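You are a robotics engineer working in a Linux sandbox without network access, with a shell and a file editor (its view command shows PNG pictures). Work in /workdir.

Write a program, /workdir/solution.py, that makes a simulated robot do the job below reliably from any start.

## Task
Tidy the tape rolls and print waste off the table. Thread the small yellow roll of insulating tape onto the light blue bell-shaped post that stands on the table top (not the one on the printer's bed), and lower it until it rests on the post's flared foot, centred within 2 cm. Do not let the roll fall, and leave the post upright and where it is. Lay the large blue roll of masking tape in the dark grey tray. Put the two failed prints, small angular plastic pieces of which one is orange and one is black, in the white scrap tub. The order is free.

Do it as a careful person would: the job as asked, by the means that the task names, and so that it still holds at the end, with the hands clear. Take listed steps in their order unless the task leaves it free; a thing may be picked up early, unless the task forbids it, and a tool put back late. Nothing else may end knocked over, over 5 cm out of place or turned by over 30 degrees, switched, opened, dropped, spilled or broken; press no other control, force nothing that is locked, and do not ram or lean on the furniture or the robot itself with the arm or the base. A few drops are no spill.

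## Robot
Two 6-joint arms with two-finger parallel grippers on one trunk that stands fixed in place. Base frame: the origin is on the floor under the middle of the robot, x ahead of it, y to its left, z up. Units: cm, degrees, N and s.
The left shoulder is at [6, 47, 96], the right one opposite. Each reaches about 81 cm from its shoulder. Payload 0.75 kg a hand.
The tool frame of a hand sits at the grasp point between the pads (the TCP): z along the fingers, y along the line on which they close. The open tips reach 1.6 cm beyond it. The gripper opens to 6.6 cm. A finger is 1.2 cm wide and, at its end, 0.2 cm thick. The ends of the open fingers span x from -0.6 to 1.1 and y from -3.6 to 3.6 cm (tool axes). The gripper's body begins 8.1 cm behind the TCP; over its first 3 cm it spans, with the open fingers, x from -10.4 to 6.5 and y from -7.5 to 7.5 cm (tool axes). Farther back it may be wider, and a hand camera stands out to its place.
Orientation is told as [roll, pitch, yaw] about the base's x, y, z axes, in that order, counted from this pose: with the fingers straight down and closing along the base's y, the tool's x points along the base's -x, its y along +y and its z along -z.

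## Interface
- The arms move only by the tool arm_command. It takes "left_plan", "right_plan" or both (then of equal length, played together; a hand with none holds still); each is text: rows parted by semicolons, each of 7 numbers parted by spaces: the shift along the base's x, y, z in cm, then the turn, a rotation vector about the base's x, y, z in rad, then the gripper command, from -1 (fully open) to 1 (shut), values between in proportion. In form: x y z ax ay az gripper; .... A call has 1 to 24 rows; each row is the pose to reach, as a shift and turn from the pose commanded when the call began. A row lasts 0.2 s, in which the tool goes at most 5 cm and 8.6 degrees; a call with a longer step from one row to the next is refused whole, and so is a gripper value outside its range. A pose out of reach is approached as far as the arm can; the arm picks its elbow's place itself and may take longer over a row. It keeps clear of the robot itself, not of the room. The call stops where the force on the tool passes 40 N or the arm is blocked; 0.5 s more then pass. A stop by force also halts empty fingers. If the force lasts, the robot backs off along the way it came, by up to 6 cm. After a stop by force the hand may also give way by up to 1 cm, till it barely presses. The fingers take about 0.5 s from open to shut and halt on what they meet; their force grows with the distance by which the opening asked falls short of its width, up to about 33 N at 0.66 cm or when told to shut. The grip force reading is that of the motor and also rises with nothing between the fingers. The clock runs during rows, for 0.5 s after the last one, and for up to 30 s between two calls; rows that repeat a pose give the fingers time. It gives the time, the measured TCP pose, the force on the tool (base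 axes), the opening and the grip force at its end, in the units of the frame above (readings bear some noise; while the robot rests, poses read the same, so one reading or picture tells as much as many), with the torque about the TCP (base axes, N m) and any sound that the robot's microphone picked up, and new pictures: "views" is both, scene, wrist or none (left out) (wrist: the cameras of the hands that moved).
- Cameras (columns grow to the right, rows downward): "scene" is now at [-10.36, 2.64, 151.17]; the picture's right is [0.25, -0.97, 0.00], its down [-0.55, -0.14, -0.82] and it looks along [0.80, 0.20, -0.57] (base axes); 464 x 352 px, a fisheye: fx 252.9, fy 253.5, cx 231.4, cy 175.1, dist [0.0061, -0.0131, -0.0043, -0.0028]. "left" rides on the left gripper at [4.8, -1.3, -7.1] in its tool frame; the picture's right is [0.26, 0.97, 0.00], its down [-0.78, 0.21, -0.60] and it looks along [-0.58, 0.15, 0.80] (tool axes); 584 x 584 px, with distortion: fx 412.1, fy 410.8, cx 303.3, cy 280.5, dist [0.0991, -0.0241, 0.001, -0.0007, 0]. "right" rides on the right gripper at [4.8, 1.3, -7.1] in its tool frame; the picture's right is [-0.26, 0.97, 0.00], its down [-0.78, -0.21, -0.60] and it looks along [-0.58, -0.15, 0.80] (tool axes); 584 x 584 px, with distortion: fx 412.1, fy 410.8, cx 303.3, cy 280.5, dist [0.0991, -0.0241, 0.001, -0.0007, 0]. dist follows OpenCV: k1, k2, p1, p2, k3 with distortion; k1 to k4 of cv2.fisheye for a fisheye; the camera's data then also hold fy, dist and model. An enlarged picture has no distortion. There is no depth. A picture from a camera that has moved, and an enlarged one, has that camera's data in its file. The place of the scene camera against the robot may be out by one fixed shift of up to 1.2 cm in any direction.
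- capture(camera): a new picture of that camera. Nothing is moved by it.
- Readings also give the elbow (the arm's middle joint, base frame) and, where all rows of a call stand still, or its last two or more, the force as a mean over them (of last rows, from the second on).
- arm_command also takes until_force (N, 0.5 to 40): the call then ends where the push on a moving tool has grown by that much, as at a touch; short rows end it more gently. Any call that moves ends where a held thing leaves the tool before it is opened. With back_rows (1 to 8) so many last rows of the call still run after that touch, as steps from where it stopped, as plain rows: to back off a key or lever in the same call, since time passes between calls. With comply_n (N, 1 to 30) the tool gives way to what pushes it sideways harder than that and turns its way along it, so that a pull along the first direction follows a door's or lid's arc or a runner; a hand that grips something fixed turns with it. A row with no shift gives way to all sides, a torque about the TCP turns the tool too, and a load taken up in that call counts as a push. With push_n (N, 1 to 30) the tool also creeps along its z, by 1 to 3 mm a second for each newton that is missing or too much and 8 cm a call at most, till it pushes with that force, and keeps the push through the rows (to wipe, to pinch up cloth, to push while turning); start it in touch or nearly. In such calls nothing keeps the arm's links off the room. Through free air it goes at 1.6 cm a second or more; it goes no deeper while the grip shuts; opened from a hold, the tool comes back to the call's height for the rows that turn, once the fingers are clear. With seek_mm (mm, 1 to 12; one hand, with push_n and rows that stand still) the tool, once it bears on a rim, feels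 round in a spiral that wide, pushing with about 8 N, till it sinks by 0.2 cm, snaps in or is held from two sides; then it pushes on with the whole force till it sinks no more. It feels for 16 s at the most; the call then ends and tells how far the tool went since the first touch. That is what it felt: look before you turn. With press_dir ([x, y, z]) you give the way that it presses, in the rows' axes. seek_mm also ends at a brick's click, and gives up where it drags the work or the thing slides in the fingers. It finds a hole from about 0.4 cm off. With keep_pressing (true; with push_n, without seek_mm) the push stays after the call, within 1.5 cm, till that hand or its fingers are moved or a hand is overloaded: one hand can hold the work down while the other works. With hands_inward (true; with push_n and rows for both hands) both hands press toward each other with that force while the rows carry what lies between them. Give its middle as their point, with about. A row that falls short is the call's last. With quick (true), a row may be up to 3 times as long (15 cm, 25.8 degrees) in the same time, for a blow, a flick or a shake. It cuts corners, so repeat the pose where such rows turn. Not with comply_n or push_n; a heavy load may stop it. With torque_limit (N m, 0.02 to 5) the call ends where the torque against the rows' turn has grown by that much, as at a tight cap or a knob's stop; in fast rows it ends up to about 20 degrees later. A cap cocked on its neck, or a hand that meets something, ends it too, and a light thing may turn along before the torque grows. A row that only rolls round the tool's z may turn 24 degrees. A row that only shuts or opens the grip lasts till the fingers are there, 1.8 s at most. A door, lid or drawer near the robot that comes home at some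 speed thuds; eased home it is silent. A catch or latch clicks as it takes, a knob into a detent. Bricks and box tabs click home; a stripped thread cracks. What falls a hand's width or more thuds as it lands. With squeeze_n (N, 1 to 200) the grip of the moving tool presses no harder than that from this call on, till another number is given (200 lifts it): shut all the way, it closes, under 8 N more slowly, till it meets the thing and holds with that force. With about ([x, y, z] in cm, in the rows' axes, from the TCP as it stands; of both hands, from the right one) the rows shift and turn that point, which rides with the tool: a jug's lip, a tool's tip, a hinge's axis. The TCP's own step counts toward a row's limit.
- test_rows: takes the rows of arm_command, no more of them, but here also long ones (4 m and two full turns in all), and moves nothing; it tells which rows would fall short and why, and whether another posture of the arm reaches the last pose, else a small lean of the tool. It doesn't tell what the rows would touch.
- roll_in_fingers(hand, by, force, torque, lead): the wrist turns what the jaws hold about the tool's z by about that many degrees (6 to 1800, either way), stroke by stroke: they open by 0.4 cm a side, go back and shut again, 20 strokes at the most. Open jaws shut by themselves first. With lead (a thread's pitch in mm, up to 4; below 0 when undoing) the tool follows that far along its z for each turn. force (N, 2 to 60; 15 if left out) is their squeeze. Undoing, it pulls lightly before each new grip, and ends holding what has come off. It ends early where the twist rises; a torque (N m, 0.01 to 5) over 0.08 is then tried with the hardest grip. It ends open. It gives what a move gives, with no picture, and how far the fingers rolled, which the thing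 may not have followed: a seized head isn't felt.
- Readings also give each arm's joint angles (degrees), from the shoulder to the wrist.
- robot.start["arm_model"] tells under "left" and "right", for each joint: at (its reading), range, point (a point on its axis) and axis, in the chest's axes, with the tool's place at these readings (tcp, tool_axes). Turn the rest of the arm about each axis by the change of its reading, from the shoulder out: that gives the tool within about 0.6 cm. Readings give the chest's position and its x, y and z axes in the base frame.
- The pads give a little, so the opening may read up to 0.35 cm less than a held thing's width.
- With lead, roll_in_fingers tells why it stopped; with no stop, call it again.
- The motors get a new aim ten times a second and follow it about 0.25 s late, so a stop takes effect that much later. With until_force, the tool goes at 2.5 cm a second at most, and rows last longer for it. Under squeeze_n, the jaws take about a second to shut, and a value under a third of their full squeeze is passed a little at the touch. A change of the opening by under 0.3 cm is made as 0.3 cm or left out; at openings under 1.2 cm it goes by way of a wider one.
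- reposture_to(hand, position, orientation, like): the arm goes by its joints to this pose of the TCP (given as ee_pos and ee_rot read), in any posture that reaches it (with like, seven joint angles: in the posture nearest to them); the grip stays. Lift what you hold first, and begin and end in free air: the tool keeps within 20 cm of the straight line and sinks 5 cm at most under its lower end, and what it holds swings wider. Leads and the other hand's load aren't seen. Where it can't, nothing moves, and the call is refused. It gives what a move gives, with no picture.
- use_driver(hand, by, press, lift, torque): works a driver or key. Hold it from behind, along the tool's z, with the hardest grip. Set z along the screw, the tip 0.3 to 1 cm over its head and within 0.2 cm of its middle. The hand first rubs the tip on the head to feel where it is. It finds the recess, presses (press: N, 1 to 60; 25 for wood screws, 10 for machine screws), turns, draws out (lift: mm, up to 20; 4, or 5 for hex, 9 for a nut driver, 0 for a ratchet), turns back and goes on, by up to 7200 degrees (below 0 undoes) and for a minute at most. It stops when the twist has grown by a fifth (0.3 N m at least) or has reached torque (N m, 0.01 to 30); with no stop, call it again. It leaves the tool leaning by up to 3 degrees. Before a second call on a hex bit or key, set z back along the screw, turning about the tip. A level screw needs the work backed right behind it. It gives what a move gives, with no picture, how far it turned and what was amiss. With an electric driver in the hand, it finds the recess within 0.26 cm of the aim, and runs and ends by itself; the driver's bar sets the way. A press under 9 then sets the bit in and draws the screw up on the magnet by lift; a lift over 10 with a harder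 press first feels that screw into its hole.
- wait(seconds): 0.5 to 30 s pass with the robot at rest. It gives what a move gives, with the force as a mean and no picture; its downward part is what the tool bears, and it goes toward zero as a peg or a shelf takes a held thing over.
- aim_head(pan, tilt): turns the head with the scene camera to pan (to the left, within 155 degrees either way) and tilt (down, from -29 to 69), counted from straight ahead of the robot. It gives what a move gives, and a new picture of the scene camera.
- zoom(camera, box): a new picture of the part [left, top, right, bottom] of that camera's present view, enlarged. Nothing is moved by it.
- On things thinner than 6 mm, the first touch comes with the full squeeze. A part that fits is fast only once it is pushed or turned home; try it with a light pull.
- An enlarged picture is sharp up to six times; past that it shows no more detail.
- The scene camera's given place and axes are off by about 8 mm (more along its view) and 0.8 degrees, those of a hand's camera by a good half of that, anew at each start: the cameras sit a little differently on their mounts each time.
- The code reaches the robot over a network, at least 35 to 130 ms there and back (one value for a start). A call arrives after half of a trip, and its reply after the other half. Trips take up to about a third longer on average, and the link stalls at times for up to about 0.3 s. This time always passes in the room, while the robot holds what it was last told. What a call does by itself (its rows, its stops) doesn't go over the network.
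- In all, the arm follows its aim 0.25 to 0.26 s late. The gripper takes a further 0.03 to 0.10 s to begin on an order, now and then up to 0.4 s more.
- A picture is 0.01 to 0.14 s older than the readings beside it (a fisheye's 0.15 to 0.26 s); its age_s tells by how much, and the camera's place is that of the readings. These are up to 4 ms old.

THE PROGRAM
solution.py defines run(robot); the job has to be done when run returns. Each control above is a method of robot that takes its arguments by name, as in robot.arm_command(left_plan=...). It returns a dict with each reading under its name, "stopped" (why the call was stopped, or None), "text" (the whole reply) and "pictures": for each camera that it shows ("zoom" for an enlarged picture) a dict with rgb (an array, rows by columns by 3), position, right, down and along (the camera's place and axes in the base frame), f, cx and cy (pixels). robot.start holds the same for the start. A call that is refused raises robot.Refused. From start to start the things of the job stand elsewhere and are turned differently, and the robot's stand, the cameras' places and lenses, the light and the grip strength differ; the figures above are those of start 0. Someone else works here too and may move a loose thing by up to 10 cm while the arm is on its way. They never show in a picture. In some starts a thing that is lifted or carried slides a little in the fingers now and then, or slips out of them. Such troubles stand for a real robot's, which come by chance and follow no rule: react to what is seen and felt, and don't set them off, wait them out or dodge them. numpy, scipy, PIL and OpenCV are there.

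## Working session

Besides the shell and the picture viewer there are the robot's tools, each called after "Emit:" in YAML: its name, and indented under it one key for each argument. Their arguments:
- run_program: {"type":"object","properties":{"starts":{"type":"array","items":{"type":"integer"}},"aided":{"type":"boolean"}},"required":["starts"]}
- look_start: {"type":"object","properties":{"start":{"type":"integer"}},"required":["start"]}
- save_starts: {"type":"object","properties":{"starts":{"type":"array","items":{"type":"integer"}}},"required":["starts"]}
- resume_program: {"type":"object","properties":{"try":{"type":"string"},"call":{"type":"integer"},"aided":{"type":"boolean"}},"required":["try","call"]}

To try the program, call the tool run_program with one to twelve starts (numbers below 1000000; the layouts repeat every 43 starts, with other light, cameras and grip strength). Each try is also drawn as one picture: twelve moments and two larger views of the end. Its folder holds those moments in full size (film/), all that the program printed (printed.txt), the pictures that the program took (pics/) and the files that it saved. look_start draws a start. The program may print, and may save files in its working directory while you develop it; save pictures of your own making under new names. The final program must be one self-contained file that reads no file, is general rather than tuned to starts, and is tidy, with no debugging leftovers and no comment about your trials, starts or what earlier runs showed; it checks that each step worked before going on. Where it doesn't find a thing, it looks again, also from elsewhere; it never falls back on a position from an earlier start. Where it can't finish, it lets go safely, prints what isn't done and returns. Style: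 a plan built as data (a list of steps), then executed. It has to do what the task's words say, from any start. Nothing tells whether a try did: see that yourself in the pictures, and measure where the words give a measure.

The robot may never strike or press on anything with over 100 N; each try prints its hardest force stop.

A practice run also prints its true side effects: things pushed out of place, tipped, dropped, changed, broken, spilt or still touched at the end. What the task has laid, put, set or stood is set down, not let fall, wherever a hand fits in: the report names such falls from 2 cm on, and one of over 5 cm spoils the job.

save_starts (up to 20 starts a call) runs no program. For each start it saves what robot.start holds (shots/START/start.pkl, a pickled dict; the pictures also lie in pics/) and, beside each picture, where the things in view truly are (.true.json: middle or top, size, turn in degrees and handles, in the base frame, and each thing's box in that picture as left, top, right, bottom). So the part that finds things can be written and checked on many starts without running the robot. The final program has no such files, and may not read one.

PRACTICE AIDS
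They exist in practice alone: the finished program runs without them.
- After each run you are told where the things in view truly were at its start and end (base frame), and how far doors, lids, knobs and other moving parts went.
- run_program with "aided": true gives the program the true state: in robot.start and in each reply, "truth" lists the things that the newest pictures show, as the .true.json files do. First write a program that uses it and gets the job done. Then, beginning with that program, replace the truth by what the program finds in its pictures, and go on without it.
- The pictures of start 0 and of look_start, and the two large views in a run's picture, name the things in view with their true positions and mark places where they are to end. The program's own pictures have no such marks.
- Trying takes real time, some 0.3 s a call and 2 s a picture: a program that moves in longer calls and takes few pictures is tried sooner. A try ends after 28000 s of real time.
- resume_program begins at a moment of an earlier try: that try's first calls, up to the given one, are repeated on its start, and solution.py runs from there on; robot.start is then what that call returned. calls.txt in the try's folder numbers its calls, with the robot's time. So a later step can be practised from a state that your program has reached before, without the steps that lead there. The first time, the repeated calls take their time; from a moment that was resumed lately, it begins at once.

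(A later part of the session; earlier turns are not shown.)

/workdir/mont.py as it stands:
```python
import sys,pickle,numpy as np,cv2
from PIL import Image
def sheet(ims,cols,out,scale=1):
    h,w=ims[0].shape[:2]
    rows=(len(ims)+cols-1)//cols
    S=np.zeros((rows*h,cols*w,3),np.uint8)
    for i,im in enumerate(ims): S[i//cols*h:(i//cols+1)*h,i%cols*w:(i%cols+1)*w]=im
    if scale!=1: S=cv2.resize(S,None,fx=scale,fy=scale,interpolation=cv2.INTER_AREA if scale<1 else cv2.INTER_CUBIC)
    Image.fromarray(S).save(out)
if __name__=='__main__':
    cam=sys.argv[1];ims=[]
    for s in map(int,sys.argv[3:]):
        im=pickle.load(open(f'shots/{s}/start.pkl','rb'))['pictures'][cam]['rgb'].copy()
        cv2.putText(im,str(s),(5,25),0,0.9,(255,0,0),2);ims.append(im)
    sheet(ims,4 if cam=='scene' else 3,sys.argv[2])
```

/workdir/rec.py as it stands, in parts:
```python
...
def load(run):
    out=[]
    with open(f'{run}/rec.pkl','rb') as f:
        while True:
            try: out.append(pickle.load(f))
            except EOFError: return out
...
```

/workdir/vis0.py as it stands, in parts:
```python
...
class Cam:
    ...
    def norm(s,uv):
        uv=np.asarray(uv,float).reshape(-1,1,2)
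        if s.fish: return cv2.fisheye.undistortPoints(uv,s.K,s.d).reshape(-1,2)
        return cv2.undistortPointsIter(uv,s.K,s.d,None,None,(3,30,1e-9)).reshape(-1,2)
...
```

Emit:
run_program:
  starts: [372,373,374,375,377,379,380,382,383,384,385,386]

```text
start 372: the program ran to its end; ended at 283 s after 146 calls; force stops 0; side effects: none; picture: runs/022_start372/film.png
truly, at the start (base frame, cm): insulating tape middle [44.9, 3.5, 90.9], turned -53.0 degrees; light blue printed post middle [32.5, 10.5, 96.9], turned -90.0 degrees; masking tape middle [32.9, 34.8, 91.2], turned -85.0 degrees; finished parts tray middle [58.5, 5.5, 91.4], turned -88.0 degrees; failed print middle [37.3, -8.4, 91.3], turned -140.0 degrees; scrap tub middle [58.0, -12.0, 93.5], turned -90.0 degrees; failed print middle [35.0, -22.9, 91.3], turned 162.0 degrees; sponge middle [56.0, -24.0, 91.6]; stop key middle [65.4, 20.6, 106.1], slid to -0.0 (shut 0.0, open 0.3); feed key middle [65.4, 20.6, 103.0], slid to -0.0 (shut 0.0, open 0.3); print key middle [65.4, 24.3, 106.1], slid to -0.0 (shut 0.0, open 0.3); heat key middle [65.4, 24.3, 103.0], slid to -0.0 (shut 0.0, open 0.3); home key middle [65.4, 20.6, 99.9], slid to -0.0 (shut 0.0, open 0.3); bed cleaner spray trigger middle [55.5, -41.7, 108.0], turned to -0.0 degrees (shut 0.0, open 20.0); bed key middle [65.4, 24.3, 99.9], slid to -0.0 (shut 0.0, open 0.3); printer power switch middle [65.2, 24.3, 96.7], turned to 14.0 degrees (shut -14.0, open 14.0)
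truly, at the end (base frame, cm): insulating tape middle [32.6, 10.4, 95.8], turned -57.0 degrees; light blue printed post middle [32.6, 10.4, 96.9], turned -90.0 degrees; masking tape middle [58.7, 6.4, 91.6], turned -86.0 degrees; finished parts tray middle [58.5, 5.5, 91.4], turned -88.0 degrees; scrap tub middle [58.0, -12.0, 93.5], turned -90.0 degrees; bed cleaner spray trigger middle [55.5, -41.7, 108.0], turned to -0.0 degrees (shut 0.0, open 20.0); bed cleaner spray middle [57.0, -39.0, 101.2], turned 60.0 degrees; hex key middle [55.0, 59.0, 90.2], turned -78.0 degrees; pliers middle [57.3, 36.0, 90.8], turned 82.0 degrees
truly, parts that move: stop key slides from 0 (shut) to 3 (open) mm: -0 at the start, -0 to -0 on the way, -0 at the end; feed key slides from 0 (shut) to 3 (open) mm: -0 at the start, -0 to -0 on the way, -0 at the end; print key slides from 0 (shut) to 3 (open) mm: -0 at the start, -0 to -0 on the way, -0 at the end; heat key slides from 0 (shut) to 3 (open) mm: -0 at the start, -0 to -0 on the way, -0 at the end; home key slides from 0 (shut) to 3 (open) mm: -0 at the start, -0 to -0 on the way, -0 at the end; bed cleaner spray trigger turns from 0 (shut) to 20 (open) degrees: -0 at the start, -0 to -0 on the way, -0 at the end; bed key slides from 0 (shut) to 3 (open) mm: -0 at the start, -0 to -0 on the way, -0 at the end; printer power switch turns from -14 (shut) to 14 (open) degrees: 14 at the start, 14 to 14 on the way, 14 at the end

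start 373: the program ran to its end; ended at 301 s after 146 calls; force stops 0; side effects: none; picture: runs/022_start373/film.png
truly, at the start (base frame, cm): insulating tape middle [40.0, 12.9, 90.9], turned -141.0 degrees; light blue printed post middle [32.0, -3.1, 96.9], turned -90.0 degrees; masking tape middle [38.4, 27.6, 91.2], turned -75.0 degrees; finished parts tray middle [58.5, 5.5, 91.4], turned -88.0 degrees; failed print middle [40.0, -10.6, 91.3], turned 34.0 degrees; scrap tub middle [58.0, -12.0, 93.5], turned -90.0 degrees; failed print middle [36.1, -18.8, 91.3], turned 31.0 degrees; sponge middle [56.0, -24.0, 91.6]; stop key middle [65.4, 20.7, 106.1], slid to -0.0 (shut 0.0, open 0.3); filament curl middle [59.6, -11.0, 91.1], turned -40.0 degrees; feed key middle [65.4, 20.7, 103.0], slid to -0.0 (shut 0.0, open 0.3); print key middle [65.4, 24.3, 106.1], slid to -0.0 (shut 0.0, open 0.3); heat key middle [65.4, 24.3, 103.0], slid to -0.0 (shut 0.0, open 0.3); home key middle [65.4, 20.7, 99.9], slid to -0.0 (shut 0.0, open 0.3); bed cleaner spray trigger middle [55.5, -41.7, 108.0], turned to -0.0 degrees (shut 0.0, open 20.0); bed key middle [65.4, 24.3, 99.9], slid to -0.0 (shut 0.0, open 0.3)
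truly, at the end (base frame, cm): insulating tape middle [31.9, -3.2, 95.8], turned -151.0 degrees; light blue printed post middle [32.0, -3.2, 96.9], turned -90.0 degrees; masking tape middle [58.5, 6.9, 91.6], turned -56.0 degrees; finished parts tray middle [58.5, 5.5, 91.4], turned -88.0 degrees; scrap tub middle [58.1, -11.9, 93.5], turned -90.0 degrees; bed cleaner spray trigger middle [55.5, -41.7, 108.0], turned to -0.0 degrees (shut 0.0, open 20.0); bed cleaner spray middle [57.0, -39.0, 101.2], turned 60.0 degrees; hex key middle [55.0, 59.0, 90.2], turned -78.0 degrees; pliers middle [57.3, 36.0, 90.8], turned 82.0 degrees
truly, parts that move: stop key slides from 0 (shut) to 3 (open) mm: -0 at the start, -0 to -0 on the way, -0 at the end; feed key slides from 0 (shut) to 3 (open) mm: -0 at the start, -0 to -0 on the way, -0 at the end; print key slides from 0 (shut) to 3 (open) mm: -0 at the start, -0 to -0 on the way, -0 at the end; heat key slides from 0 (shut) to 3 (open) mm: -0 at the start, -0 to -0 on the way, -0 at the end; home key slides from 0 (shut) to 3 (open) mm: -0 at the start, -0 to -0 on the way, -0 at the end; bed cleaner spray trigger turns from 0 (shut) to 20 (open) degrees: -0 at the start, -0 to -0 on the way, -0 at the end; bed key slides from 0 (shut) to 3 (open) mm: -0 at the start, -0 to -0 on the way, -0 at the end; bench scale tare button slides from 0 (shut) to 2 (open) mm: -0 at the start, -0 to -0 on the way, -0 at the end

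start 374: the program ran to its end; ended at 332 s after 167 calls; force stops 0; side effects: none; picture: runs/022_start374/film.png
truly, at the start (base frame, cm): insulating tape middle [42.0, -0.4, 90.9], turned 157.0 degrees; light blue printed post middle [47.0, -10.9, 96.9], turned -90.0 degrees; masking tape middle [41.2, 27.3, 91.2], turned -66.0 degrees; finished parts tray middle [58.5, -4.5, 91.4], turned -88.0 degrees; failed print middle [41.1, -23.1, 91.3], turned 13.0 degrees; scrap tub middle [56.6, -21.9, 93.5], turned -9.0 degrees; failed print middle [38.2, -30.4, 91.3], turned -23.0 degrees; hex key middle [55.0, 49.0, 90.2], turned -78.0 degrees; filament curl middle [58.5, -22.2, 91.1], turned -9.0 degrees; sponge middle [56.0, -34.0, 91.6]; printed test cube middle [58.5, 66.0, 91.0], turned 21.0 degrees; bed cleaner spray trigger middle [55.5, -51.7, 108.0], turned to -0.0 degrees (shut 0.0, open 20.0); pliers middle [57.3, 26.0, 90.8], turned 82.0 degrees; bed cleaner spray middle [57.0, -49.0, 101.2], turned 60.0 degrees
truly, at the end (base frame, cm): insulating tape middle [47.0, -10.9, 95.8], turned 149.0 degrees; light blue printed post middle [47.0, -10.9, 96.9], turned -90.0 degrees; masking tape middle [58.6, -4.3, 91.6], turned -100.0 degrees; finished parts tray middle [58.5, -4.5, 91.4], turned -88.0 degrees; failed print middle [58.4, -21.4, 93.0], turned -74.0 degrees; scrap tub middle [56.6, -21.9, 93.5], turned -9.0 degrees; failed print middle [55.2, -22.5, 92.9], turned -25.0 degrees; bed cleaner spray trigger middle [55.5, -51.7, 108.0], turned to -0.0 degrees (shut 0.0, open 20.0); bed cleaner spray middle [57.0, -49.0, 101.2], turned 60.0 degrees; hex key middle [55.0, 49.0, 90.2], turned -78.0 degrees; sponge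 middle [56.0, -34.0, 91.6]
truly, parts that move: bed cleaner spray trigger turns from 0 (shut) to 20 (open) degrees: -0 at the start, -0 to -0 on the way, -0 at the end; bench scale tare button slides from 0 (shut) to 2 (open) mm: -0 at the start, -0 to -0 on the way, -0 at the end; filament dryer door turns from 0 (shut) to 110 (open) degrees: 0 at the start, 0 to 0 on the way, 0 at the end; dryer dial turns from 0 (shut) to 240 (open) degrees: 0 at the start, 0 to 0 on the way, 0 at the end; head cable chain slides from 0 (shut) to 55 (open) mm: 0 at the start, 0 to 0 on the way, 0 at the end; bed key slides from 0 (shut) to 3 (open) mm: -0 at the start, -0 to -0 on the way, -0 at the end; printer power switch turns from -14 (shut) to 14 (open) degrees: 14 at the start, 14 to 14 on the way, 14 at the end; home key slides from 0 (shut) to 3 (open) mm: -0 at the start, -0 to -0 on the way, -0 at the end

start 375: the program ran to its end; ended at 285 s after 138 calls; force stops 0; side effects: none; picture: runs/022_start375/film.png
truly, at the start (base frame, cm): insulating tape middle [37.7, 25.8, 90.9], turned -29.0 degrees; light blue printed post middle [36.5, 10.8, 96.9], turned -90.0 degrees; masking tape middle [31.9, 40.5, 91.2], turned 29.0 degrees; finished parts tray middle [58.5, 15.5, 91.4], turned -88.0 degrees; failed print middle [30.5, 2.7, 91.3], turned 16.0 degrees; scrap tub middle [55.1, -1.9, 93.5], turned 100.0 degrees; failed print middle [44.3, -4.8, 91.3], turned 18.0 degrees; bed cleaner spray trigger middle [55.5, -31.7, 108.0], turned to -0.0 degrees (shut 0.0, open 20.0); bed cleaner spray middle [57.0, -29.0, 101.2], turned 60.0 degrees; stop key middle [65.4, 30.7, 106.1], slid to -0.0 (shut 0.0, open 0.3); feed key middle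 [65.4, 30.7, 103.0], slid to -0.0 (shut 0.0, open 0.3); print key middle [65.4, 34.3, 106.1], slid to -0.0 (shut 0.0, open 0.3); heat key middle [65.4, 34.3, 103.0], slid to -0.0 (shut 0.0, open 0.3); home key middle [65.4, 30.7, 99.9], slid to -0.0 (shut 0.0, open 0.3); bed key middle [65.4, 34.3, 99.9], slid to -0.0 (shut 0.0, open 0.3); printer power switch middle [65.2, 34.3, 96.7], turned to 14.0 degrees (shut -14.0, open 14.0)
truly, at the end (base frame, cm): insulating tape middle [36.5, 10.7, 95.8], turned -45.0 degrees; light blue printed post middle [36.6, 10.8, 96.9], turned -90.0 degrees; masking tape middle [58.6, 15.8, 91.6], turned 29.0 degrees; finished parts tray middle [58.5, 15.5, 91.4], turned -88.0 degrees; scrap tub middle [55.1, -1.9, 93.5], turned 100.0 degrees; bed cleaner spray trigger middle [55.5, -31.7, 108.0], turned to -0.0 degrees (shut 0.0, open 20.0); bed cleaner spray middle [57.0, -29.0, 101.2], turned 60.0 degrees; pliers middle [57.3, 46.0, 90.8], turned 82.0 degrees
truly, parts that move: bed cleaner spray trigger turns from 0 (shut) to 20 (open) degrees: -0 at the start, -0 to -0 on the way, -0 at the end; stop key slides from 0 (shut) to 3 (open) mm: -0 at the start, -0 to -0 on the way, -0 at the end; feed key slides from 0 (shut) to 3 (open) mm: -0 at the start, -0 to -0 on the way, -0 at the end; print key slides from 0 (shut) to 3 (open) mm: -0 at the start, -0 to -0 on the way, -0 at the end; heat key slides from 0 (shut) to 3 (open) mm: -0 at the start, -0 to -0 on the way, -0 at the end; home key slides from 0 (shut) to 3 (open) mm: -0 at the start, -0 to -0 on the way, -0 at the end; bed key slides from 0 (shut) to 3 (open) mm: -0 at the start, -0 to -0 on the way, -0 at the end; printer power switch turns from -14 (shut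) to 14 (open) degrees: 14 at the start, 14 to 14 on the way, 14 at the end

start 377: the program ran to its end; ended at 325 s after 185 calls; force stops 0; side effects: none; picture: runs/022_start377/film.png
truly, at the start (base frame, cm): insulating tape middle [36.7, -1.4, 90.9], turned 171.0 degrees; light blue printed post middle [38.5, -13.2, 96.9], turned -90.0 degrees; masking tape middle [44.1, 17.6, 91.2], turned -105.0 degrees; finished parts tray middle [58.5, -14.5, 91.4], turned -88.0 degrees; failed print middle [42.2, -22.9, 91.3], turned -155.0 degrees; scrap tub middle [58.0, -32.0, 93.5], turned -90.0 degrees; failed print middle [42.3, -38.6, 91.3], turned 44.0 degrees; hex key middle [55.0, 39.0, 90.2], turned -78.0 degrees; printed test cube middle [58.5, 56.0, 91.0], turned 21.0 degrees; printed gear middle [55.0, 65.0, 90.8], turned -90.0 degrees; sponge middle [56.0, -44.0, 91.6]; printed gear middle [59.8, 69.5, 90.8], turned -53.0 degrees
truly, at the end (base frame, cm): insulating tape middle [38.5, -13.2, 95.8], turned -179.0 degrees; light blue printed post middle [38.5, -13.2, 96.9], turned -90.0 degrees; masking tape middle [58.5, -14.3, 91.6], turned -163.0 degrees; finished parts tray middle [58.5, -14.5, 91.4], turned -88.0 degrees; scrap tub middle [58.1, -32.0, 93.5], turned -91.0 degrees; failed print middle [57.4, -33.2, 93.0], turned 120.0 degrees; bed cleaner spray trigger middle [55.5, -61.7, 108.0], turned to -0.0 degrees (shut 0.0, open 20.0); bed cleaner spray middle [57.0, -59.0, 101.2], turned 60.0 degrees; sponge middle [56.0, -44.0, 91.6]; hex key middle [55.0, 39.0, 90.2], turned -78.0 degrees; printed test cube middle [58.5, 56.0, 91.0], turned 21.0 degrees; printed gear middle [55.0, 65.0, 90.8], turned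 -90.0 degrees
truly, parts that move: bed cleaner spray trigger turns from 0 (shut) to 20 (open) degrees: -0 at the start, -0 to -0 on the way, -0 at the end; bench scale tare button slides from 0 (shut) to 2 (open) mm: -0 at the start, -0 to -0 on the way, -0 at the end; filament dryer door turns from 0 (shut) to 110 (open) degrees: 0 at the start, 0 to 0 on the way, 0 at the end; stop key slides from 0 (shut) to 3 (open) mm: -0 at the start, -0 to -0 on the way, -0 at the end; feed key slides from 0 (shut) to 3 (open) mm: -0 at the start, -0 to -0 on the way, -0 at the end; home key slides from 0 (shut) to 3 (open) mm: -0 at the start, -0 to -0 on the way, -0 at the end; print key slides from 0 (shut) to 3 (open) mm: -0 at the start, -0 to -0 on the way, -0 at the end; printer power switch turns from -14 (shut) to 14 (open) degrees: 14 at the start, 14 to 14 on the way, 14 at the end

start 379: the program ran to its end; ended at 319 s after 167 calls; force stops 0; side effects: none; picture: runs/022_start379/film.png
truly, at the start (base frame, cm): insulating tape middle [38.8, 6.8, 90.9], turned -44.0 degrees; light blue printed post middle [46.1, -15.6, 96.9], turned -90.0 degrees; masking tape middle [41.6, 32.7, 91.2], turned -99.0 degrees; finished parts tray middle [58.5, -4.5, 91.4], turned -88.0 degrees; failed print middle [36.9, -22.4, 91.3], turned 109.0 degrees; scrap tub middle [58.5, -22.1, 93.5], turned -2.0 degrees; failed print middle [38.2, -31.7, 91.3], turned -158.0 degrees; hex key middle [55.0, 49.0, 90.2], turned -78.0 degrees; sponge middle [56.0, -34.0, 91.6]; filament curl middle [60.4, -22.2, 91.1], turned -2.0 degrees; bed cleaner spray trigger middle [55.5, -51.7, 108.0], turned to -0.0 degrees (shut 0.0, open 20.0); printed test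 cube middle [58.5, 66.0, 91.0], turned 21.0 degrees; pliers middle [57.3, 26.0, 90.8], turned 82.0 degrees; bed cleaner spray middle [57.0, -49.0, 101.2], turned 60.0 degrees
truly, at the end (base frame, cm): insulating tape middle [46.1, -15.5, 95.8], turned -63.0 degrees; light blue printed post middle [46.1, -15.6, 96.9], turned -90.0 degrees; masking tape middle [58.6, -4.9, 91.6], turned -155.0 degrees; finished parts tray middle [58.5, -4.5, 91.4], turned -88.0 degrees; failed print middle [59.1, -22.1, 93.0], turned 113.0 degrees; scrap tub middle [58.5, -22.1, 93.5], turned -2.0 degrees; failed print middle [56.0, -21.7, 92.9], turned 117.0 degrees; bed cleaner spray trigger middle [55.5, -51.7, 108.0], turned to -0.0 degrees (shut 0.0, open 20.0); bed cleaner spray middle [57.0, -49.0, 101.2], turned 60.0 degrees; hex key middle [55.0, 49.0, 90.2], turned -78.0 degrees; sponge middle [56.0, -34.0, 91.6]
truly, parts that move: bed cleaner spray trigger turns from 0 (shut) to 20 (open) degrees: -0 at the start, -0 to -0 on the way, -0 at the end; bench scale tare button slides from 0 (shut) to 2 (open) mm: -0 at the start, -0 to -0 on the way, -0 at the end; filament dryer door turns from 0 (shut) to 110 (open) degrees: 0 at the start, 0 to 0 on the way, 0 at the end; top drawer unit drawer slides from 0 (shut) to 455 (open) mm: 0 at the start, 0 to 0 on the way, 0 at the end; dryer dial turns from 0 (shut) to 240 (open) degrees: 0 at the start, 0 to 0 on the way, 0 at the end; head cable chain slides from 0 (shut) to 55 (open) mm: 0 at the start, 0 to 0 on the way, 0 at the end; printer gantry slides from 0 (shut) to 168 (open) mm: 0 at the start, 0 to 0 on the way, 0 at the end; heat key slides from 0 (shut) to 3 (open) mm: -0 at the start, -0 to -0 on the way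, -0 at the end

start 380: the program ran to its end; ended at 304 s after 152 calls; force stops 0; side effects: none; picture: runs/022_start380/film.png
truly, at the start (base frame, cm): insulating tape middle [43.0, 1.2, 90.9], turned -141.0 degrees; light blue printed post middle [39.8, -21.0, 96.9], turned -90.0 degrees; masking tape middle [43.9, 27.6, 91.2], turned 88.0 degrees; finished parts tray middle [58.5, -4.5, 91.4], turned -88.0 degrees; failed print middle [31.3, -32.1, 91.3], turned 177.0 degrees; scrap tub middle [58.0, -22.0, 93.5], turned -90.0 degrees; failed print middle [37.4, -31.8, 91.3], turned -90.0 degrees; hex key middle [55.0, 49.0, 90.2], turned -78.0 degrees; sponge middle [56.0, -34.0, 91.6]; bed cleaner spray middle [57.0, -49.0, 101.2], turned 60.0 degrees; filament curl middle [59.6, -21.1, 91.1], turned -40.0 degrees; printed test cube middle [58.5, 66.0, 91.0], turned 21.0 degrees; pliers middle [57.3, 26.0, 90.8], turned 82.0 degrees
truly, at the end (base frame, cm): insulating tape middle [39.8, -21.0, 95.8], turned -155.0 degrees; light blue printed post middle [39.8, -21.0, 96.9], turned -90.0 degrees; masking tape middle [58.2, -2.0, 91.6], turned 69.0 degrees; finished parts tray middle [58.5, -4.5, 91.4], turned -88.0 degrees; failed print middle [59.1, -21.7, 93.0], turned 123.0 degrees; scrap tub middle [58.0, -22.0, 93.5], turned -90.0 degrees; failed print middle [57.1, -20.7, 93.6], turned -51.0 degrees; bed cleaner spray trigger middle [55.5, -51.7, 108.0], turned to -0.0 degrees (shut 0.0, open 20.0); bed cleaner spray middle [57.0, -49.0, 101.2], turned 60.0 degrees; hex key middle [55.0, 49.0, 90.2], turned -78.0 degrees; sponge middle [56.0, -34.0, 91.6]
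truly, parts that move: bed cleaner spray trigger turns from 0 (shut) to 20 (open) degrees: -0 at the start, -0 to -0 on the way, -0 at the end; bench scale tare button slides from 0 (shut) to 2 (open) mm: -0 at the start, -0 to -0 on the way, -0 at the end; filament dryer door turns from 0 (shut) to 110 (open) degrees: 0 at the start, 0 to 0 on the way, 0 at the end; dryer dial turns from 0 (shut) to 240 (open) degrees: 0 at the start, 0 to 0 on the way, 0 at the end; head cable chain slides from 0 (shut) to 55 (open) mm: 0 at the start, 0 to 0 on the way, 0 at the end; printer gantry slides from 0 (shut) to 168 (open) mm: 0 at the start, 0 to 0 on the way, 0 at the end; bed key slides from 0 (shut) to 3 (open) mm: -0 at the start, -0 to -0 on the way, -0 at the end; printer power switch turns from -14 (shut) to 14 (open) degrees: 14 at the start, 14 to 14 on the way, 14 at the end

start 382: the program ran to its end; ended at 293 s after 156 calls; force stops 0; side effects: none; picture: runs/022_start382/film.png
truly, at the start (base frame, cm): insulating tape middle [40.8, 1.9, 90.9], turned 96.0 degrees; light blue printed post middle [49.2, -2.4, 96.9], turned -90.0 degrees; masking tape middle [49.6, 21.8, 91.2], turned 48.0 degrees; finished parts tray middle [63.5, -9.5, 91.4], turned -88.0 degrees; failed print middle [36.9, -27.7, 91.3], turned -68.0 degrees; scrap tub middle [63.0, -27.0, 93.5], turned -90.0 degrees; failed print middle [49.7, -37.6, 91.3], turned -56.0 degrees; hex key middle [60.0, 44.0, 90.2], turned -78.0 degrees; sponge middle [61.0, -39.0, 91.6]; printed test cube middle [63.5, 61.0, 91.0], turned 21.0 degrees
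truly, at the end (base frame, cm): insulating tape middle [49.3, -2.4, 95.8], turned 88.0 degrees; light blue printed post middle [49.3, -2.4, 96.9], turned -90.0 degrees; masking tape middle [63.6, -12.2, 91.6], turned -25.0 degrees; finished parts tray middle [63.5, -9.5, 91.4], turned -88.0 degrees; failed print middle [64.4, -26.0, 93.0], turned -67.0 degrees; scrap tub middle [63.0, -27.0, 93.5], turned -90.0 degrees; bed cleaner spray trigger middle [60.5, -56.7, 108.0], turned to -0.0 degrees (shut 0.0, open 20.0); bed cleaner spray middle [62.0, -54.0, 101.2], turned 60.0 degrees; hex key middle [60.0, 44.0, 90.2], turned -78.0 degrees
truly, parts that move: bed cleaner spray trigger turns from 0 (shut) to 20 (open) degrees: -0 at the start, -0 to -0 on the way, -0 at the end; bench scale tare button slides from 0 (shut) to 2 (open) mm: -0 at the start, -0 to -0 on the way, -0 at the end; filament dryer door turns from 0 (shut) to 110 (open) degrees: 0 at the start, 0 to 0 on the way, 0 at the end; dryer dial turns from 0 (shut) to 240 (open) degrees: 0 at the start, 0 to 0 on the way, 0 at the end; top drawer unit drawer slides from 0 (shut) to 455 (open) mm: 0 at the start, 0 to 0 on the way, 0 at the end; head cable chain slides from 0 (shut) to 55 (open) mm: 0 at the start, 0 to 0 on the way, 0 at the end; printer gantry slides from 0 (shut) to 168 (open) mm: 0 at the start, 0 to 0 on the way, 0 at the end; heat key slides from 0 (shut) to 3 (open) mm: -0 at the start, -0 to -0 on the way, -0 at the end

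start 383: the program ran to its end; ended at 301 s after 149 calls; force stops 0; side effects: none; picture: runs/022_start383/film.png
truly, at the start (base frame, cm): insulating tape middle [45.7, 23.7, 90.9], turned 62.0 degrees; light blue printed post middle [33.6, 15.2, 96.9], turned -90.0 degrees; masking tape middle [37.3, 38.3, 91.2], turned -4.0 degrees; finished parts tray middle [58.5, 15.5, 91.4], turned -88.0 degrees; failed print middle [36.9, -1.1, 91.3], turned 35.0 degrees; scrap tub middle [58.6, -1.0, 93.5], turned 0.0 degrees; failed print middle [44.2, -11.3, 91.3], turned 137.0 degrees; bed cleaner spray middle [57.0, -29.0, 101.2], turned 60.0 degrees; stop key middle [65.4, 30.7, 106.1], slid to -0.0 (shut 0.0, open 0.3); feed key middle [65.4, 30.7, 103.0], slid to -0.0 (shut 0.0, open 0.3); print key middle [65.4, 34.3, 106.1], slid to -0.0 (shut 0.0, open 0.3); home key middle [65.4, 30.7, 99.9], slid to -0.0 (shut 0.0, open 0.3); heat key middle [65.4, 34.3, 103.0], slid to -0.0 (shut 0.0, open 0.3); bed key middle [65.4, 34.3, 99.9], slid to -0.0 (shut 0.0, open 0.3); printer power switch middle [65.2, 34.3, 96.7], turned to 14.0 degrees (shut -14.0, open 14.0)
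truly, at the end (base frame, cm): insulating tape middle [33.6, 15.1, 95.8], turned 40.0 degrees; light blue printed post middle [33.6, 15.2, 96.9], turned -90.0 degrees; masking tape middle [58.7, 15.7, 91.6], turned -5.0 degrees; finished parts tray middle [58.5, 15.5, 91.4], turned -88.0 degrees; scrap tub middle [58.6, -1.0, 93.5], turned 0.0 degrees; failed print middle [57.9, -1.9, 94.0], turned 157.0 degrees; bed cleaner spray trigger middle [55.5, -31.7, 108.0], turned to -0.0 degrees (shut 0.0, open 20.0); bed cleaner spray middle [57.0, -29.0, 101.2], turned 60.0 degrees; pliers middle [57.3, 46.0, 90.8], turned 82.0 degrees
truly, parts that move: stop key slides from 0 (shut) to 3 (open) mm: -0 at the start, -0 to -0 on the way, -0 at the end; feed key slides from 0 (shut) to 3 (open) mm: -0 at the start, -0 to -0 on the way, -0 at the end; print key slides from 0 (shut) to 3 (open) mm: -0 at the start, -0 to -0 on the way, -0 at the end; home key slides from 0 (shut) to 3 (open) mm: -0 at the start, -0 to -0 on the way, -0 at the end; heat key slides from 0 (shut) to 3 (open) mm: -0 at the start, -0 to -0 on the way, -0 at the end; bed key slides from 0 (shut) to 3 (open) mm: -0 at the start, -0 to -0 on the way, -0 at the end; printer power switch turns from -14 (shut) to 14 (open) degrees: 14 at the start, 14 to 14 on the way, 14 at the end; bed cleaner spray trigger turns from 0 (shut) to 20 (open) degrees: -0 at the start, -0 to -0 on the way, -0 at the end

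start 384: the program ran to its end; ended at 325 s after 180 calls; force stops 0; side effects: none; picture: runs/022_start384/film.png
truly, at the start (base frame, cm): insulating tape middle [41.5, 2.7, 90.9], turned 53.0 degrees; light blue printed post middle [31.9, -24.8, 96.9], turned -90.0 degrees; masking tape middle [42.8, 17.1, 91.2], turned 41.0 degrees; finished parts tray middle [58.5, -14.5, 91.4], turned -88.0 degrees; failed print middle [49.2, -31.1, 91.3], turned 84.0 degrees; scrap tub middle [60.2, -32.3, 93.5], turned -6.0 degrees; failed print middle [44.0, -38.3, 91.3], turned 127.0 degrees; hex key middle [55.0, 39.0, 90.2], turned -78.0 degrees; printed test cube middle [58.5, 56.0, 91.0], turned 21.0 degrees; sponge middle [56.0, -44.0, 91.6]; printed gear middle [55.0, 65.0, 90.8], turned -90.0 degrees; filament curl middle [62.1, -32.5, 91.1], turned -6.0 degrees; bed cleaner spray middle [57.0, -59.0, 101.2], turned 60.0 degrees; printed gear middle [59.8, 69.5, 90.8], turned -53.0 degrees
truly, at the end (base frame, cm): insulating tape middle [31.8, -24.8, 95.8], turned 43.0 degrees; light blue printed post middle [31.8, -24.8, 96.9], turned -90.0 degrees; masking tape middle [58.5, -14.2, 91.6], turned -37.0 degrees; finished parts tray middle [58.5, -14.5, 91.4], turned -88.0 degrees; failed print middle [60.6, -31.7, 93.0], turned 101.0 degrees; scrap tub middle [60.2, -32.3, 93.5], turned -6.0 degrees; failed print middle [59.1, -30.7, 94.2], turned 107.0 degrees; bed cleaner spray trigger middle [55.5, -61.7, 108.0], turned to -0.0 degrees (shut 0.0, open 20.0); bed cleaner spray middle [57.0, -59.0, 101.2], turned 60.0 degrees; sponge middle [56.0, -44.0, 91.6]; hex key middle [55.0, 39.0, 90.2], turned -78.0 degrees; printed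 test cube middle [58.5, 56.0, 91.0], turned 21.0 degrees; printed gear middle [55.0, 65.0, 90.8], turned -90.0 degrees
truly, parts that move: bed cleaner spray trigger turns from 0 (shut) to 20 (open) degrees: -0 at the start, -0 to -0 on the way, -0 at the end; bench scale tare button slides from 0 (shut) to 2 (open) mm: -0 at the start, -0 to -0 on the way, -0 at the end; filament dryer door turns from 0 (shut) to 110 (open) degrees: 0 at the start, 0 to 0 on the way, 0 at the end; home key slides from 0 (shut) to 3 (open) mm: -0 at the start, -0 to -0 on the way, -0 at the end; printer power switch turns from -14 (shut) to 14 (open) degrees: 14 at the start, 14 to 14 on the way, 14 at the end; dryer dial turns from 0 (shut) to 240 (open) degrees: 0 at the start, 0 to 0 on the way, 0 at the end; head cable chain slides from 0 (shut) to 55 (open) mm: 0 at the start, 0 to 0 on the way, 0 at the end; printer gantry slides from 0 (shut) to 168 (open) mm: 0 at the start, 0 to 0 on the way, 0 at the end

start 385: the program ran to its end; ended at 278 s after 141 calls; force stops 0; side effects: none; picture: runs/022_start385/film.png
truly, at the start (base frame, cm): insulating tape middle [45.8, 4.3, 90.9], turned 172.0 degrees; light blue printed post middle [32.1, 5.4, 96.9], turned -90.0 degrees; masking tape middle [33.0, 25.6, 91.2], turned 144.0 degrees; finished parts tray middle [58.5, 5.5, 91.4], turned -88.0 degrees; failed print middle [49.2, -10.1, 91.3], turned -53.0 degrees; scrap tub middle [68.0, -21.7, 93.5], turned 96.0 degrees; failed print middle [42.3, -21.5, 91.3], turned 115.0 degrees; sponge middle [56.0, -24.0, 91.6]; stop key middle [65.4, 20.7, 106.1], slid to -0.0 (shut 0.0, open 0.3); feed key middle [65.4, 20.7, 103.0], slid to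 -0.0 (shut 0.0, open 0.3); print key middle [65.4, 24.3, 106.1], slid to -0.0 (shut 0.0, open 0.3); home key middle [65.4, 20.7, 99.9], slid to -0.0 (shut 0.0, open 0.3); heat key middle [65.4, 24.3, 103.0], slid to -0.0 (shut 0.0, open 0.3); bed key middle [65.4, 24.3, 99.9], slid to -0.0 (shut 0.0, open 0.3); bed cleaner spray middle [57.0, -39.0, 101.2], turned 60.0 degrees; printer power switch middle [65.2, 24.3, 96.7], turned to 14.0 degrees (shut -14.0, open 14.0)
truly, at the end (base frame, cm): insulating tape middle [32.2, 5.3, 95.8], turned 149.0 degrees; light blue printed post middle [32.2, 5.3, 96.9], turned -90.0 degrees; masking tape middle [58.4, 6.9, 91.6], turned 159.0 degrees; finished parts tray middle [58.5, 5.5, 91.4], turned -88.0 degrees; failed print middle [69.7, -21.4, 93.0], turned -98.0 degrees; scrap tub middle [68.2, -21.6, 93.5], turned 97.0 degrees; bed cleaner spray trigger middle [55.5, -41.7, 108.0], turned to -0.0 degrees (shut 0.0, open 20.0); bed cleaner spray middle [57.0, -39.0, 101.2], turned 60.0 degrees; hex key middle [55.0, 59.0, 90.2], turned -78.0 degrees; pliers middle [57.3, 36.0, 90.8], turned 82.0 degrees
truly, parts that move: stop key slides from 0 (shut) to 3 (open) mm: -0 at the start, -0 to -0 on the way, -0 at the end; feed key slides from 0 (shut) to 3 (open) mm: -0 at the start, -0 to -0 on the way, -0 at the end; print key slides from 0 (shut) to 3 (open) mm: -0 at the start, -0 to -0 on the way, -0 at the end; home key slides from 0 (shut) to 3 (open) mm: -0 at the start, -0 to -0 on the way, -0 at the end; heat key slides from 0 (shut) to 3 (open) mm: -0 at the start, -0 to -0 on the way, -0 at the end; bed key slides from 0 (shut) to 3 (open) mm: -0 at the start, -0 to -0 on the way, -0 at the end; printer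 power switch turns from -14 (shut) to 14 (open) degrees: 14 at the start, 14 to 14 on the way, 14 at the end; bed cleaner spray trigger turns from 0 (shut) to 20 (open) degrees: -0 at the start, -0 to -0 on the way, -0 at the end

start 386: the program ran to its end; ended at 405 s after 176 calls; force stops 0; side effects: none; picture: runs/022_start386/film.png
truly, at the start (base frame, cm): insulating tape middle [35.0, 27.8, 90.9], turned -179.0 degrees; light blue printed post middle [41.5, 4.2, 96.9], turned -90.0 degrees; masking tape middle [41.8, 41.2, 91.2], turned 155.0 degrees; finished parts tray middle [58.5, 10.5, 91.4], turned -88.0 degrees; failed print middle [34.1, -7.6, 91.3], turned 52.0 degrees; scrap tub middle [59.9, -7.0, 93.5], turned -12.0 degrees; failed print middle [46.5, -16.6, 91.3], turned 87.0 degrees; bed cleaner spray trigger middle [55.5, -36.7, 108.0], turned to -0.0 degrees (shut 0.0, open 20.0); bed cleaner spray middle [57.0, -34.0, 101.2], turned 60.0 degrees; stop key middle [65.4, 25.7, 106.1], slid to -0.0 (shut 0.0, open 0.3); print key middle [65.4, 29.3, 106.1], slid to -0.0 (shut 0.0, open 0.3); feed key middle [65.4, 25.7, 103.0], slid to -0.0 (shut 0.0, open 0.3); heat key middle [65.4, 29.3, 103.0], slid to -0.0 (shut 0.0, open 0.3); home key middle [65.4, 25.7, 99.9], slid to -0.0 (shut 0.0, open 0.3); bed key middle [65.4, 29.3, 99.9], slid to -0.0 (shut 0.0, open 0.3); printer power switch middle [65.2, 29.3, 96.7], turned to 14.0 degrees (shut -14.0, open 14.0)
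truly, at the end (base frame, cm): insulating tape middle [41.4, 4.1, 95.8], turned 172.0 degrees; light blue printed post middle [41.4, 4.1, 96.9], turned -90.0 degrees; masking tape middle [58.6, 10.9, 91.6], turned 145.0 degrees; finished parts tray middle [58.5, 10.5, 91.4], turned -88.0 degrees; scrap tub middle [59.9, -6.8, 93.5], turned -11.0 degrees; failed print middle [62.2, -6.7, 94.5], turned 52.0 degrees; bed cleaner spray trigger middle [55.5, -36.7, 108.0], turned to -0.0 degrees (shut 0.0, open 20.0); bed cleaner spray middle [57.0, -34.0, 101.2], turned 60.0 degrees; pliers middle [57.3, 41.0, 90.8], turned 82.0 degrees; hex key middle [55.0, 64.0, 90.2], turned -78.0 degrees
truly, parts that move: bed cleaner spray trigger turns from 0 (shut) to 20 (open) degrees: -0 at the start, -0 to -0 on the way, -0 at the end; stop key slides from 0 (shut) to 3 (open) mm: -0 at the start, -0 to -0 on the way, -0 at the end; print key slides from 0 (shut) to 3 (open) mm: -0 at the start, -0 to -0 on the way, -0 at the end; feed key slides from 0 (shut) to 3 (open) mm: -0 at the start, -0 to -0 on the way, -0 at the end; heat key slides from 0 (shut) to 3 (open) mm: -0 at the start, -0 to -0 on the way, -0 at the end; home key slides from 0 (shut) to 3 (open) mm: -0 at the start, -0 to -0 on the way, -0 at the end; bed key slides from 0 (shut) to 3 (open) mm: -0 at the start, -0 to -0 on the way, -0 at the end; printer power switch turns from -14 (shut) to 14 (open) degrees: 14 at the start, 14 to 14 on the way, 14 at the end
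```

```bash
cd /workdir
ls runs/022_start377/pics | head -8; ls runs/022_start377/film; cat runs/022_start*/printed.txt | wc -c; cat > tubs.py <<'E'
"""crops of the tub from the last hand picture that looks into it (unaided runs)"""
import sys,glob,json,cv2,numpy as np
from mont import sheet
run=sys.argv[1]; T=eval(sys.argv[2]); ims=[]
for s,(x,y) in T.items():
    best=[]
    for f in sorted(glob.glob(f'runs/{run}_start{s}/pics/*.json')):
        if not f.endswith(('left.json','right.json')): continue
        c=json.load(open(f)); v=np.array([x,y,96.])-c['position']; d=np.linalg.norm(v); p=np.array([v@c['right'],v@c['down'],v@c['along']])
        if p[2]<=0: continue
        u=c['f']*p[:2]/p[2]+(c['cx'],c['cy'])
        if -v[2]/d>0.72 and 11<d<30 and (abs(u-292)<230).all(): best.append((f,u,d))
    f,u,d=best[-1]; h=412*7/d; k=250/(2*h)
    im=cv2.warpAffine(cv2.imread(f[:-4]+'png')[...,::-1].copy(),np.array([[k,0,125-k*u[0]],[0,k,125-k*u[1]]]),(250,250))
    cv2.putText(im,f"{s}:{f.split('/')[-1][:3]}",(4,18),0,0.6,(255,0,0),2); ims.append(im)
sheet(ims,4,'v/a.png')
E
python tubs.py 022 "{372:(58,-12),373:(58,-12),374:(56.6,-21.9),375:(55.1,-1.9),377:(58,-32),379:(58.5,-22.1),380:(58,-22),382:(63,-27),383:(58.6,-1),384:(60.2,-32.3),385:(68.2,-21.6),386:(59.9,-6.8)}"
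```

```text
000_left.json
000_left.png
000_right.json
000_right.png
000_scene.json
000_scene.png
003_scene.json
003_scene.png
00_0s.png
01_33s.png
02_48s.png
03_72s.png
04_102s.png
05_124s.png
06_139s.png
07_181s.png
08_211s.png
09_257s.png
10_288s.png
11_325s.png
0Traceback (most recent call last):
  File "/workdir/tubs.py", line 13, in <module>
    f,u,d=best[-1]; h=412*7/d; k=250/(2*h)
          ~~~~^^^^
IndexError: list index out of range
```

View /workdir/v/a.png

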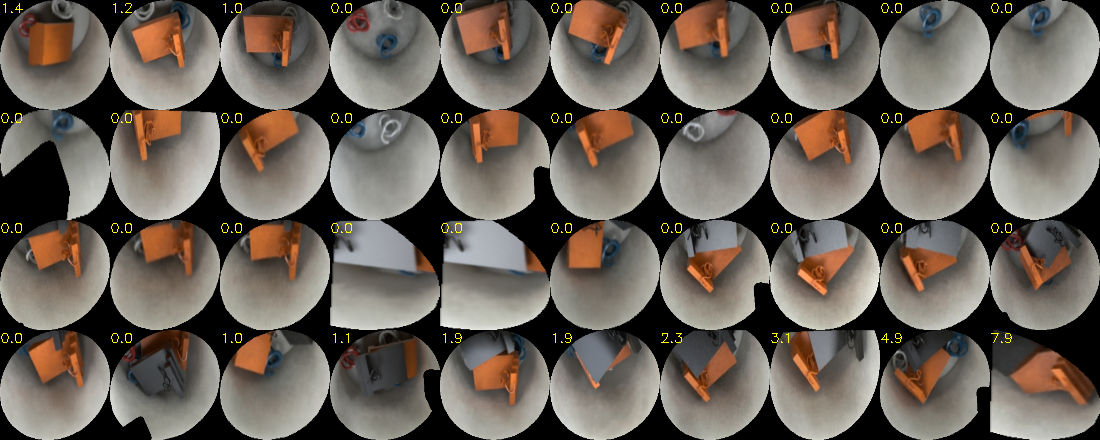

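```bash
cd /workdir && cmp solution.py sol.py && echo same; ls runs/022_start372 runs/022_start372/pics | head -80; cat tubs.py
```

```text
same
runs/022_start372:
calls.txt
film
film.png
pics
printed.txt
solution.py

runs/022_start372/pics:
000_left.json
000_left.png
000_right.json
000_right.png
000_scene.json
000_scene.png
003_scene.json
003_scene.png
004_zoom.json
004_zoom.png
005_zoom.json
005_zoom.png
006_zoom.json
006_zoom.png
009_right.json
009_right.png
011_right.json
011_right.png
014_right.json
014_right.png
017_right.json
017_right.png
021_right.json
021_right.png
024_right.json
024_right.png
025_zoom.json
025_zoom.png
027_right.json
027_right.png
029_right.json
029_right.png
032_right.json
032_right.png
039_right.json
039_right.png
042_zoom.json
042_zoom.png
043_zoom.json
043_zoom.png
044_zoom.json
044_zoom.png
047_right.json
047_right.png
049_right.json
049_right.png
052_right.json
052_right.png
055_right.json
055_right.png
059_right.json
059_right.png
062_right.json
062_right.png
063_zoom.json
063_zoom.png
065_right.json
065_right.png
067_right.json
067_right.png
070_right.json
070_right.png
077_right.json
077_right.png
080_zoom.json
080_zoom.png
081_zoom.json
081_zoom.png
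082_zoom.json
082_zoom.png
085_left.json
"""crops of the tub from the last hand picture that looks into it (unaided runs)"""
import sys,glob,json,cv2,numpy as np
from mont import sheet
run=sys.argv[1]; T=eval(sys.argv[2]); ims=[]
for s,(x,y) in T.items():
    best=[]
    for f in sorted(glob.glob(f'runs/{run}_start{s}/pics/*.json')):
        if not f.endswith(('left.json','right.json')): continue
        c=json.load(open(f)); v=np.array([x,y,96.])-c['position']; d=np.linalg.norm(v); p=np.array([v@c['right'],v@c['down'],v@c['along']])
        if p[2]<=0: continue
        u=c['f']*p[:2]/p[2]+(c['cx'],c['cy'])
        if -v[2]/d>0.72 and 11<d<30 and (abs(u-292)<230).all(): best.append((f,u,d))
    f,u,d=best[-1]; h=412*7/d; k=250/(2*h)
    im=cv2.warpAffine(cv2.imread(f[:-4]+'png')[...,::-1].copy(),np.array([[k,0,125-k*u[0]],[0,k,125-k*u[1]]]),(250,250))
    cv2.putText(im,f"{s}:{f.split('/')[-1][:3]}",(4,18),0,0.6,(255,0,0),2); ims.append(im)
sheet(ims,4,'v/a.png')
```

```bash
cd /workdir && for s in 372 373 374 375 377 379 380 382 383 384 385 386; do echo $s $(ls runs/022_start$s/pics/*.png | wc -l) $(wc -l < runs/022_start$s/calls.txt) $(ls runs/022_start$s/pics | tail -1) "printed:[$(cat runs/022_start$s/printed.txt)]"; done; ls runs/022_start372/film; cat runs/022_start372/pics/077_right.json; cut -c1-150 runs/022_start372/calls.txt | head -90
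```

```text
372 71 146 170_zoom.png printed:[]
373 71 146 171_zoom.png printed:[]
374 81 167 194_zoom.png printed:[]
375 65 138 161_zoom.png printed:[]
377 90 185 213_zoom.png printed:[]
379 80 167 193_zoom.png printed:[]
380 73 152 178_zoom.png printed:[]
382 74 156 182_zoom.png printed:[]
383 72 149 172_zoom.png printed:[]
384 88 180 209_zoom.png printed:[]
385 67 141 165_zoom.png printed:[]
386 83 176 203_zoom.png printed:[]
00_0s.png
01_22s.png
02_46s.png
03_60s.png
04_94s.png
05_118s.png
06_133s.png
07_168s.png
08_193s.png
09_224s.png
10_264s.png
11_283s.png
{"position": [48.81, -16.63, 107.01], "right": [-0.3138, 0.947, 0.0689], "down": [0.4755, 0.094, 0.8747], "along": [0.8218, 0.3073, -0.4799], "f": 412.1, "cx": 303.3, "cy": 280.5, "fy": 410.8, "dist": [0.0991, -0.0241, 0.001, -0.0007, 0], "model": "radial", "age_s": 0.028}1 1.9 s reposture_to
2 3.8 s reposture_to
3 5.1 s aim_head
4 5.2 s zoom
5 5.2 s zoom
6 5.3 s zoom
7 22.2 s arm_command
8 22.3 s capture
9 25.1 s arm_command
10 25.1 s capture
11 32.2 s arm_command
12 32.3 s capture
13 34.2 s arm_command
14 36.8 s arm_command
15 36.9 s capture
16 38.8 s arm_command
17 41.1 s arm_command
18 41.2 s capture
19 46.4 s arm_command
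20 46.5 s capture
21 46.7 s zoom
22 48.8 s arm_command
23 48.9 s capture
24 51.0 s arm_command
25 51.0 s capture
26 53.2 s arm_command
27 53.2 s capture
28 55.9 s arm_command
29 57.9 s arm_command
30 59.8 s arm_command
31 61.8 s arm_command
32 64.2 s arm_command
33 64.3 s capture
34 69.7 s arm_command
35 69.8 s zoom
36 69.8 s zoom
37 69.9 s zoom
38 94.5 s arm_command
39 94.6 s capture
40 98.2 s arm_command
41 98.3 s capture
42 103.5 s arm_command
43 103.6 s capture
44 105.7 s arm_command
45 108.3 s arm_command
46 108.3 s capture
47 110.2 s arm_command
48 112.6 s arm_command
49 112.6 s capture
50 118.2 s arm_command
51 118.3 s capture
52 118.5 s zoom
53 120.6 s arm_command
54 120.7 s capture
55 122.7 s arm_command
56 122.8 s capture
57 124.7 s arm_command
58 124.7 s capture
59 127.4 s arm_command
60 129.2 s arm_command
61 131.1 s arm_command
62 133.1 s arm_command
63 135.3 s arm_command
64 135.3 s capture
65 140.9 s arm_command
66 140.9 s zoom
67 141.0 s zoom
68 141.1 s zoom
69 159.0 s arm_command
70 159.1 s capture
71 163.9 s arm_command
72 163.9 s capture
73 168.3 s arm_command
74 168.3 s capture
75 170.2 s arm_command
76 172.6 s arm_command
77 172.7 s capture
78 174.5 s arm_command
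79 176.9 s arm_command
80 176.9 s capture
81 182.6 s arm_command
82 184.6 s arm_command
83 184.7 s capture
84 184.8 s zoom
85 187.2 s arm_command
86 187.2 s capture
87 189.1 s arm_command
88 189.2 s capture
89 190.9 s arm_command
90 190.9 s capture
```

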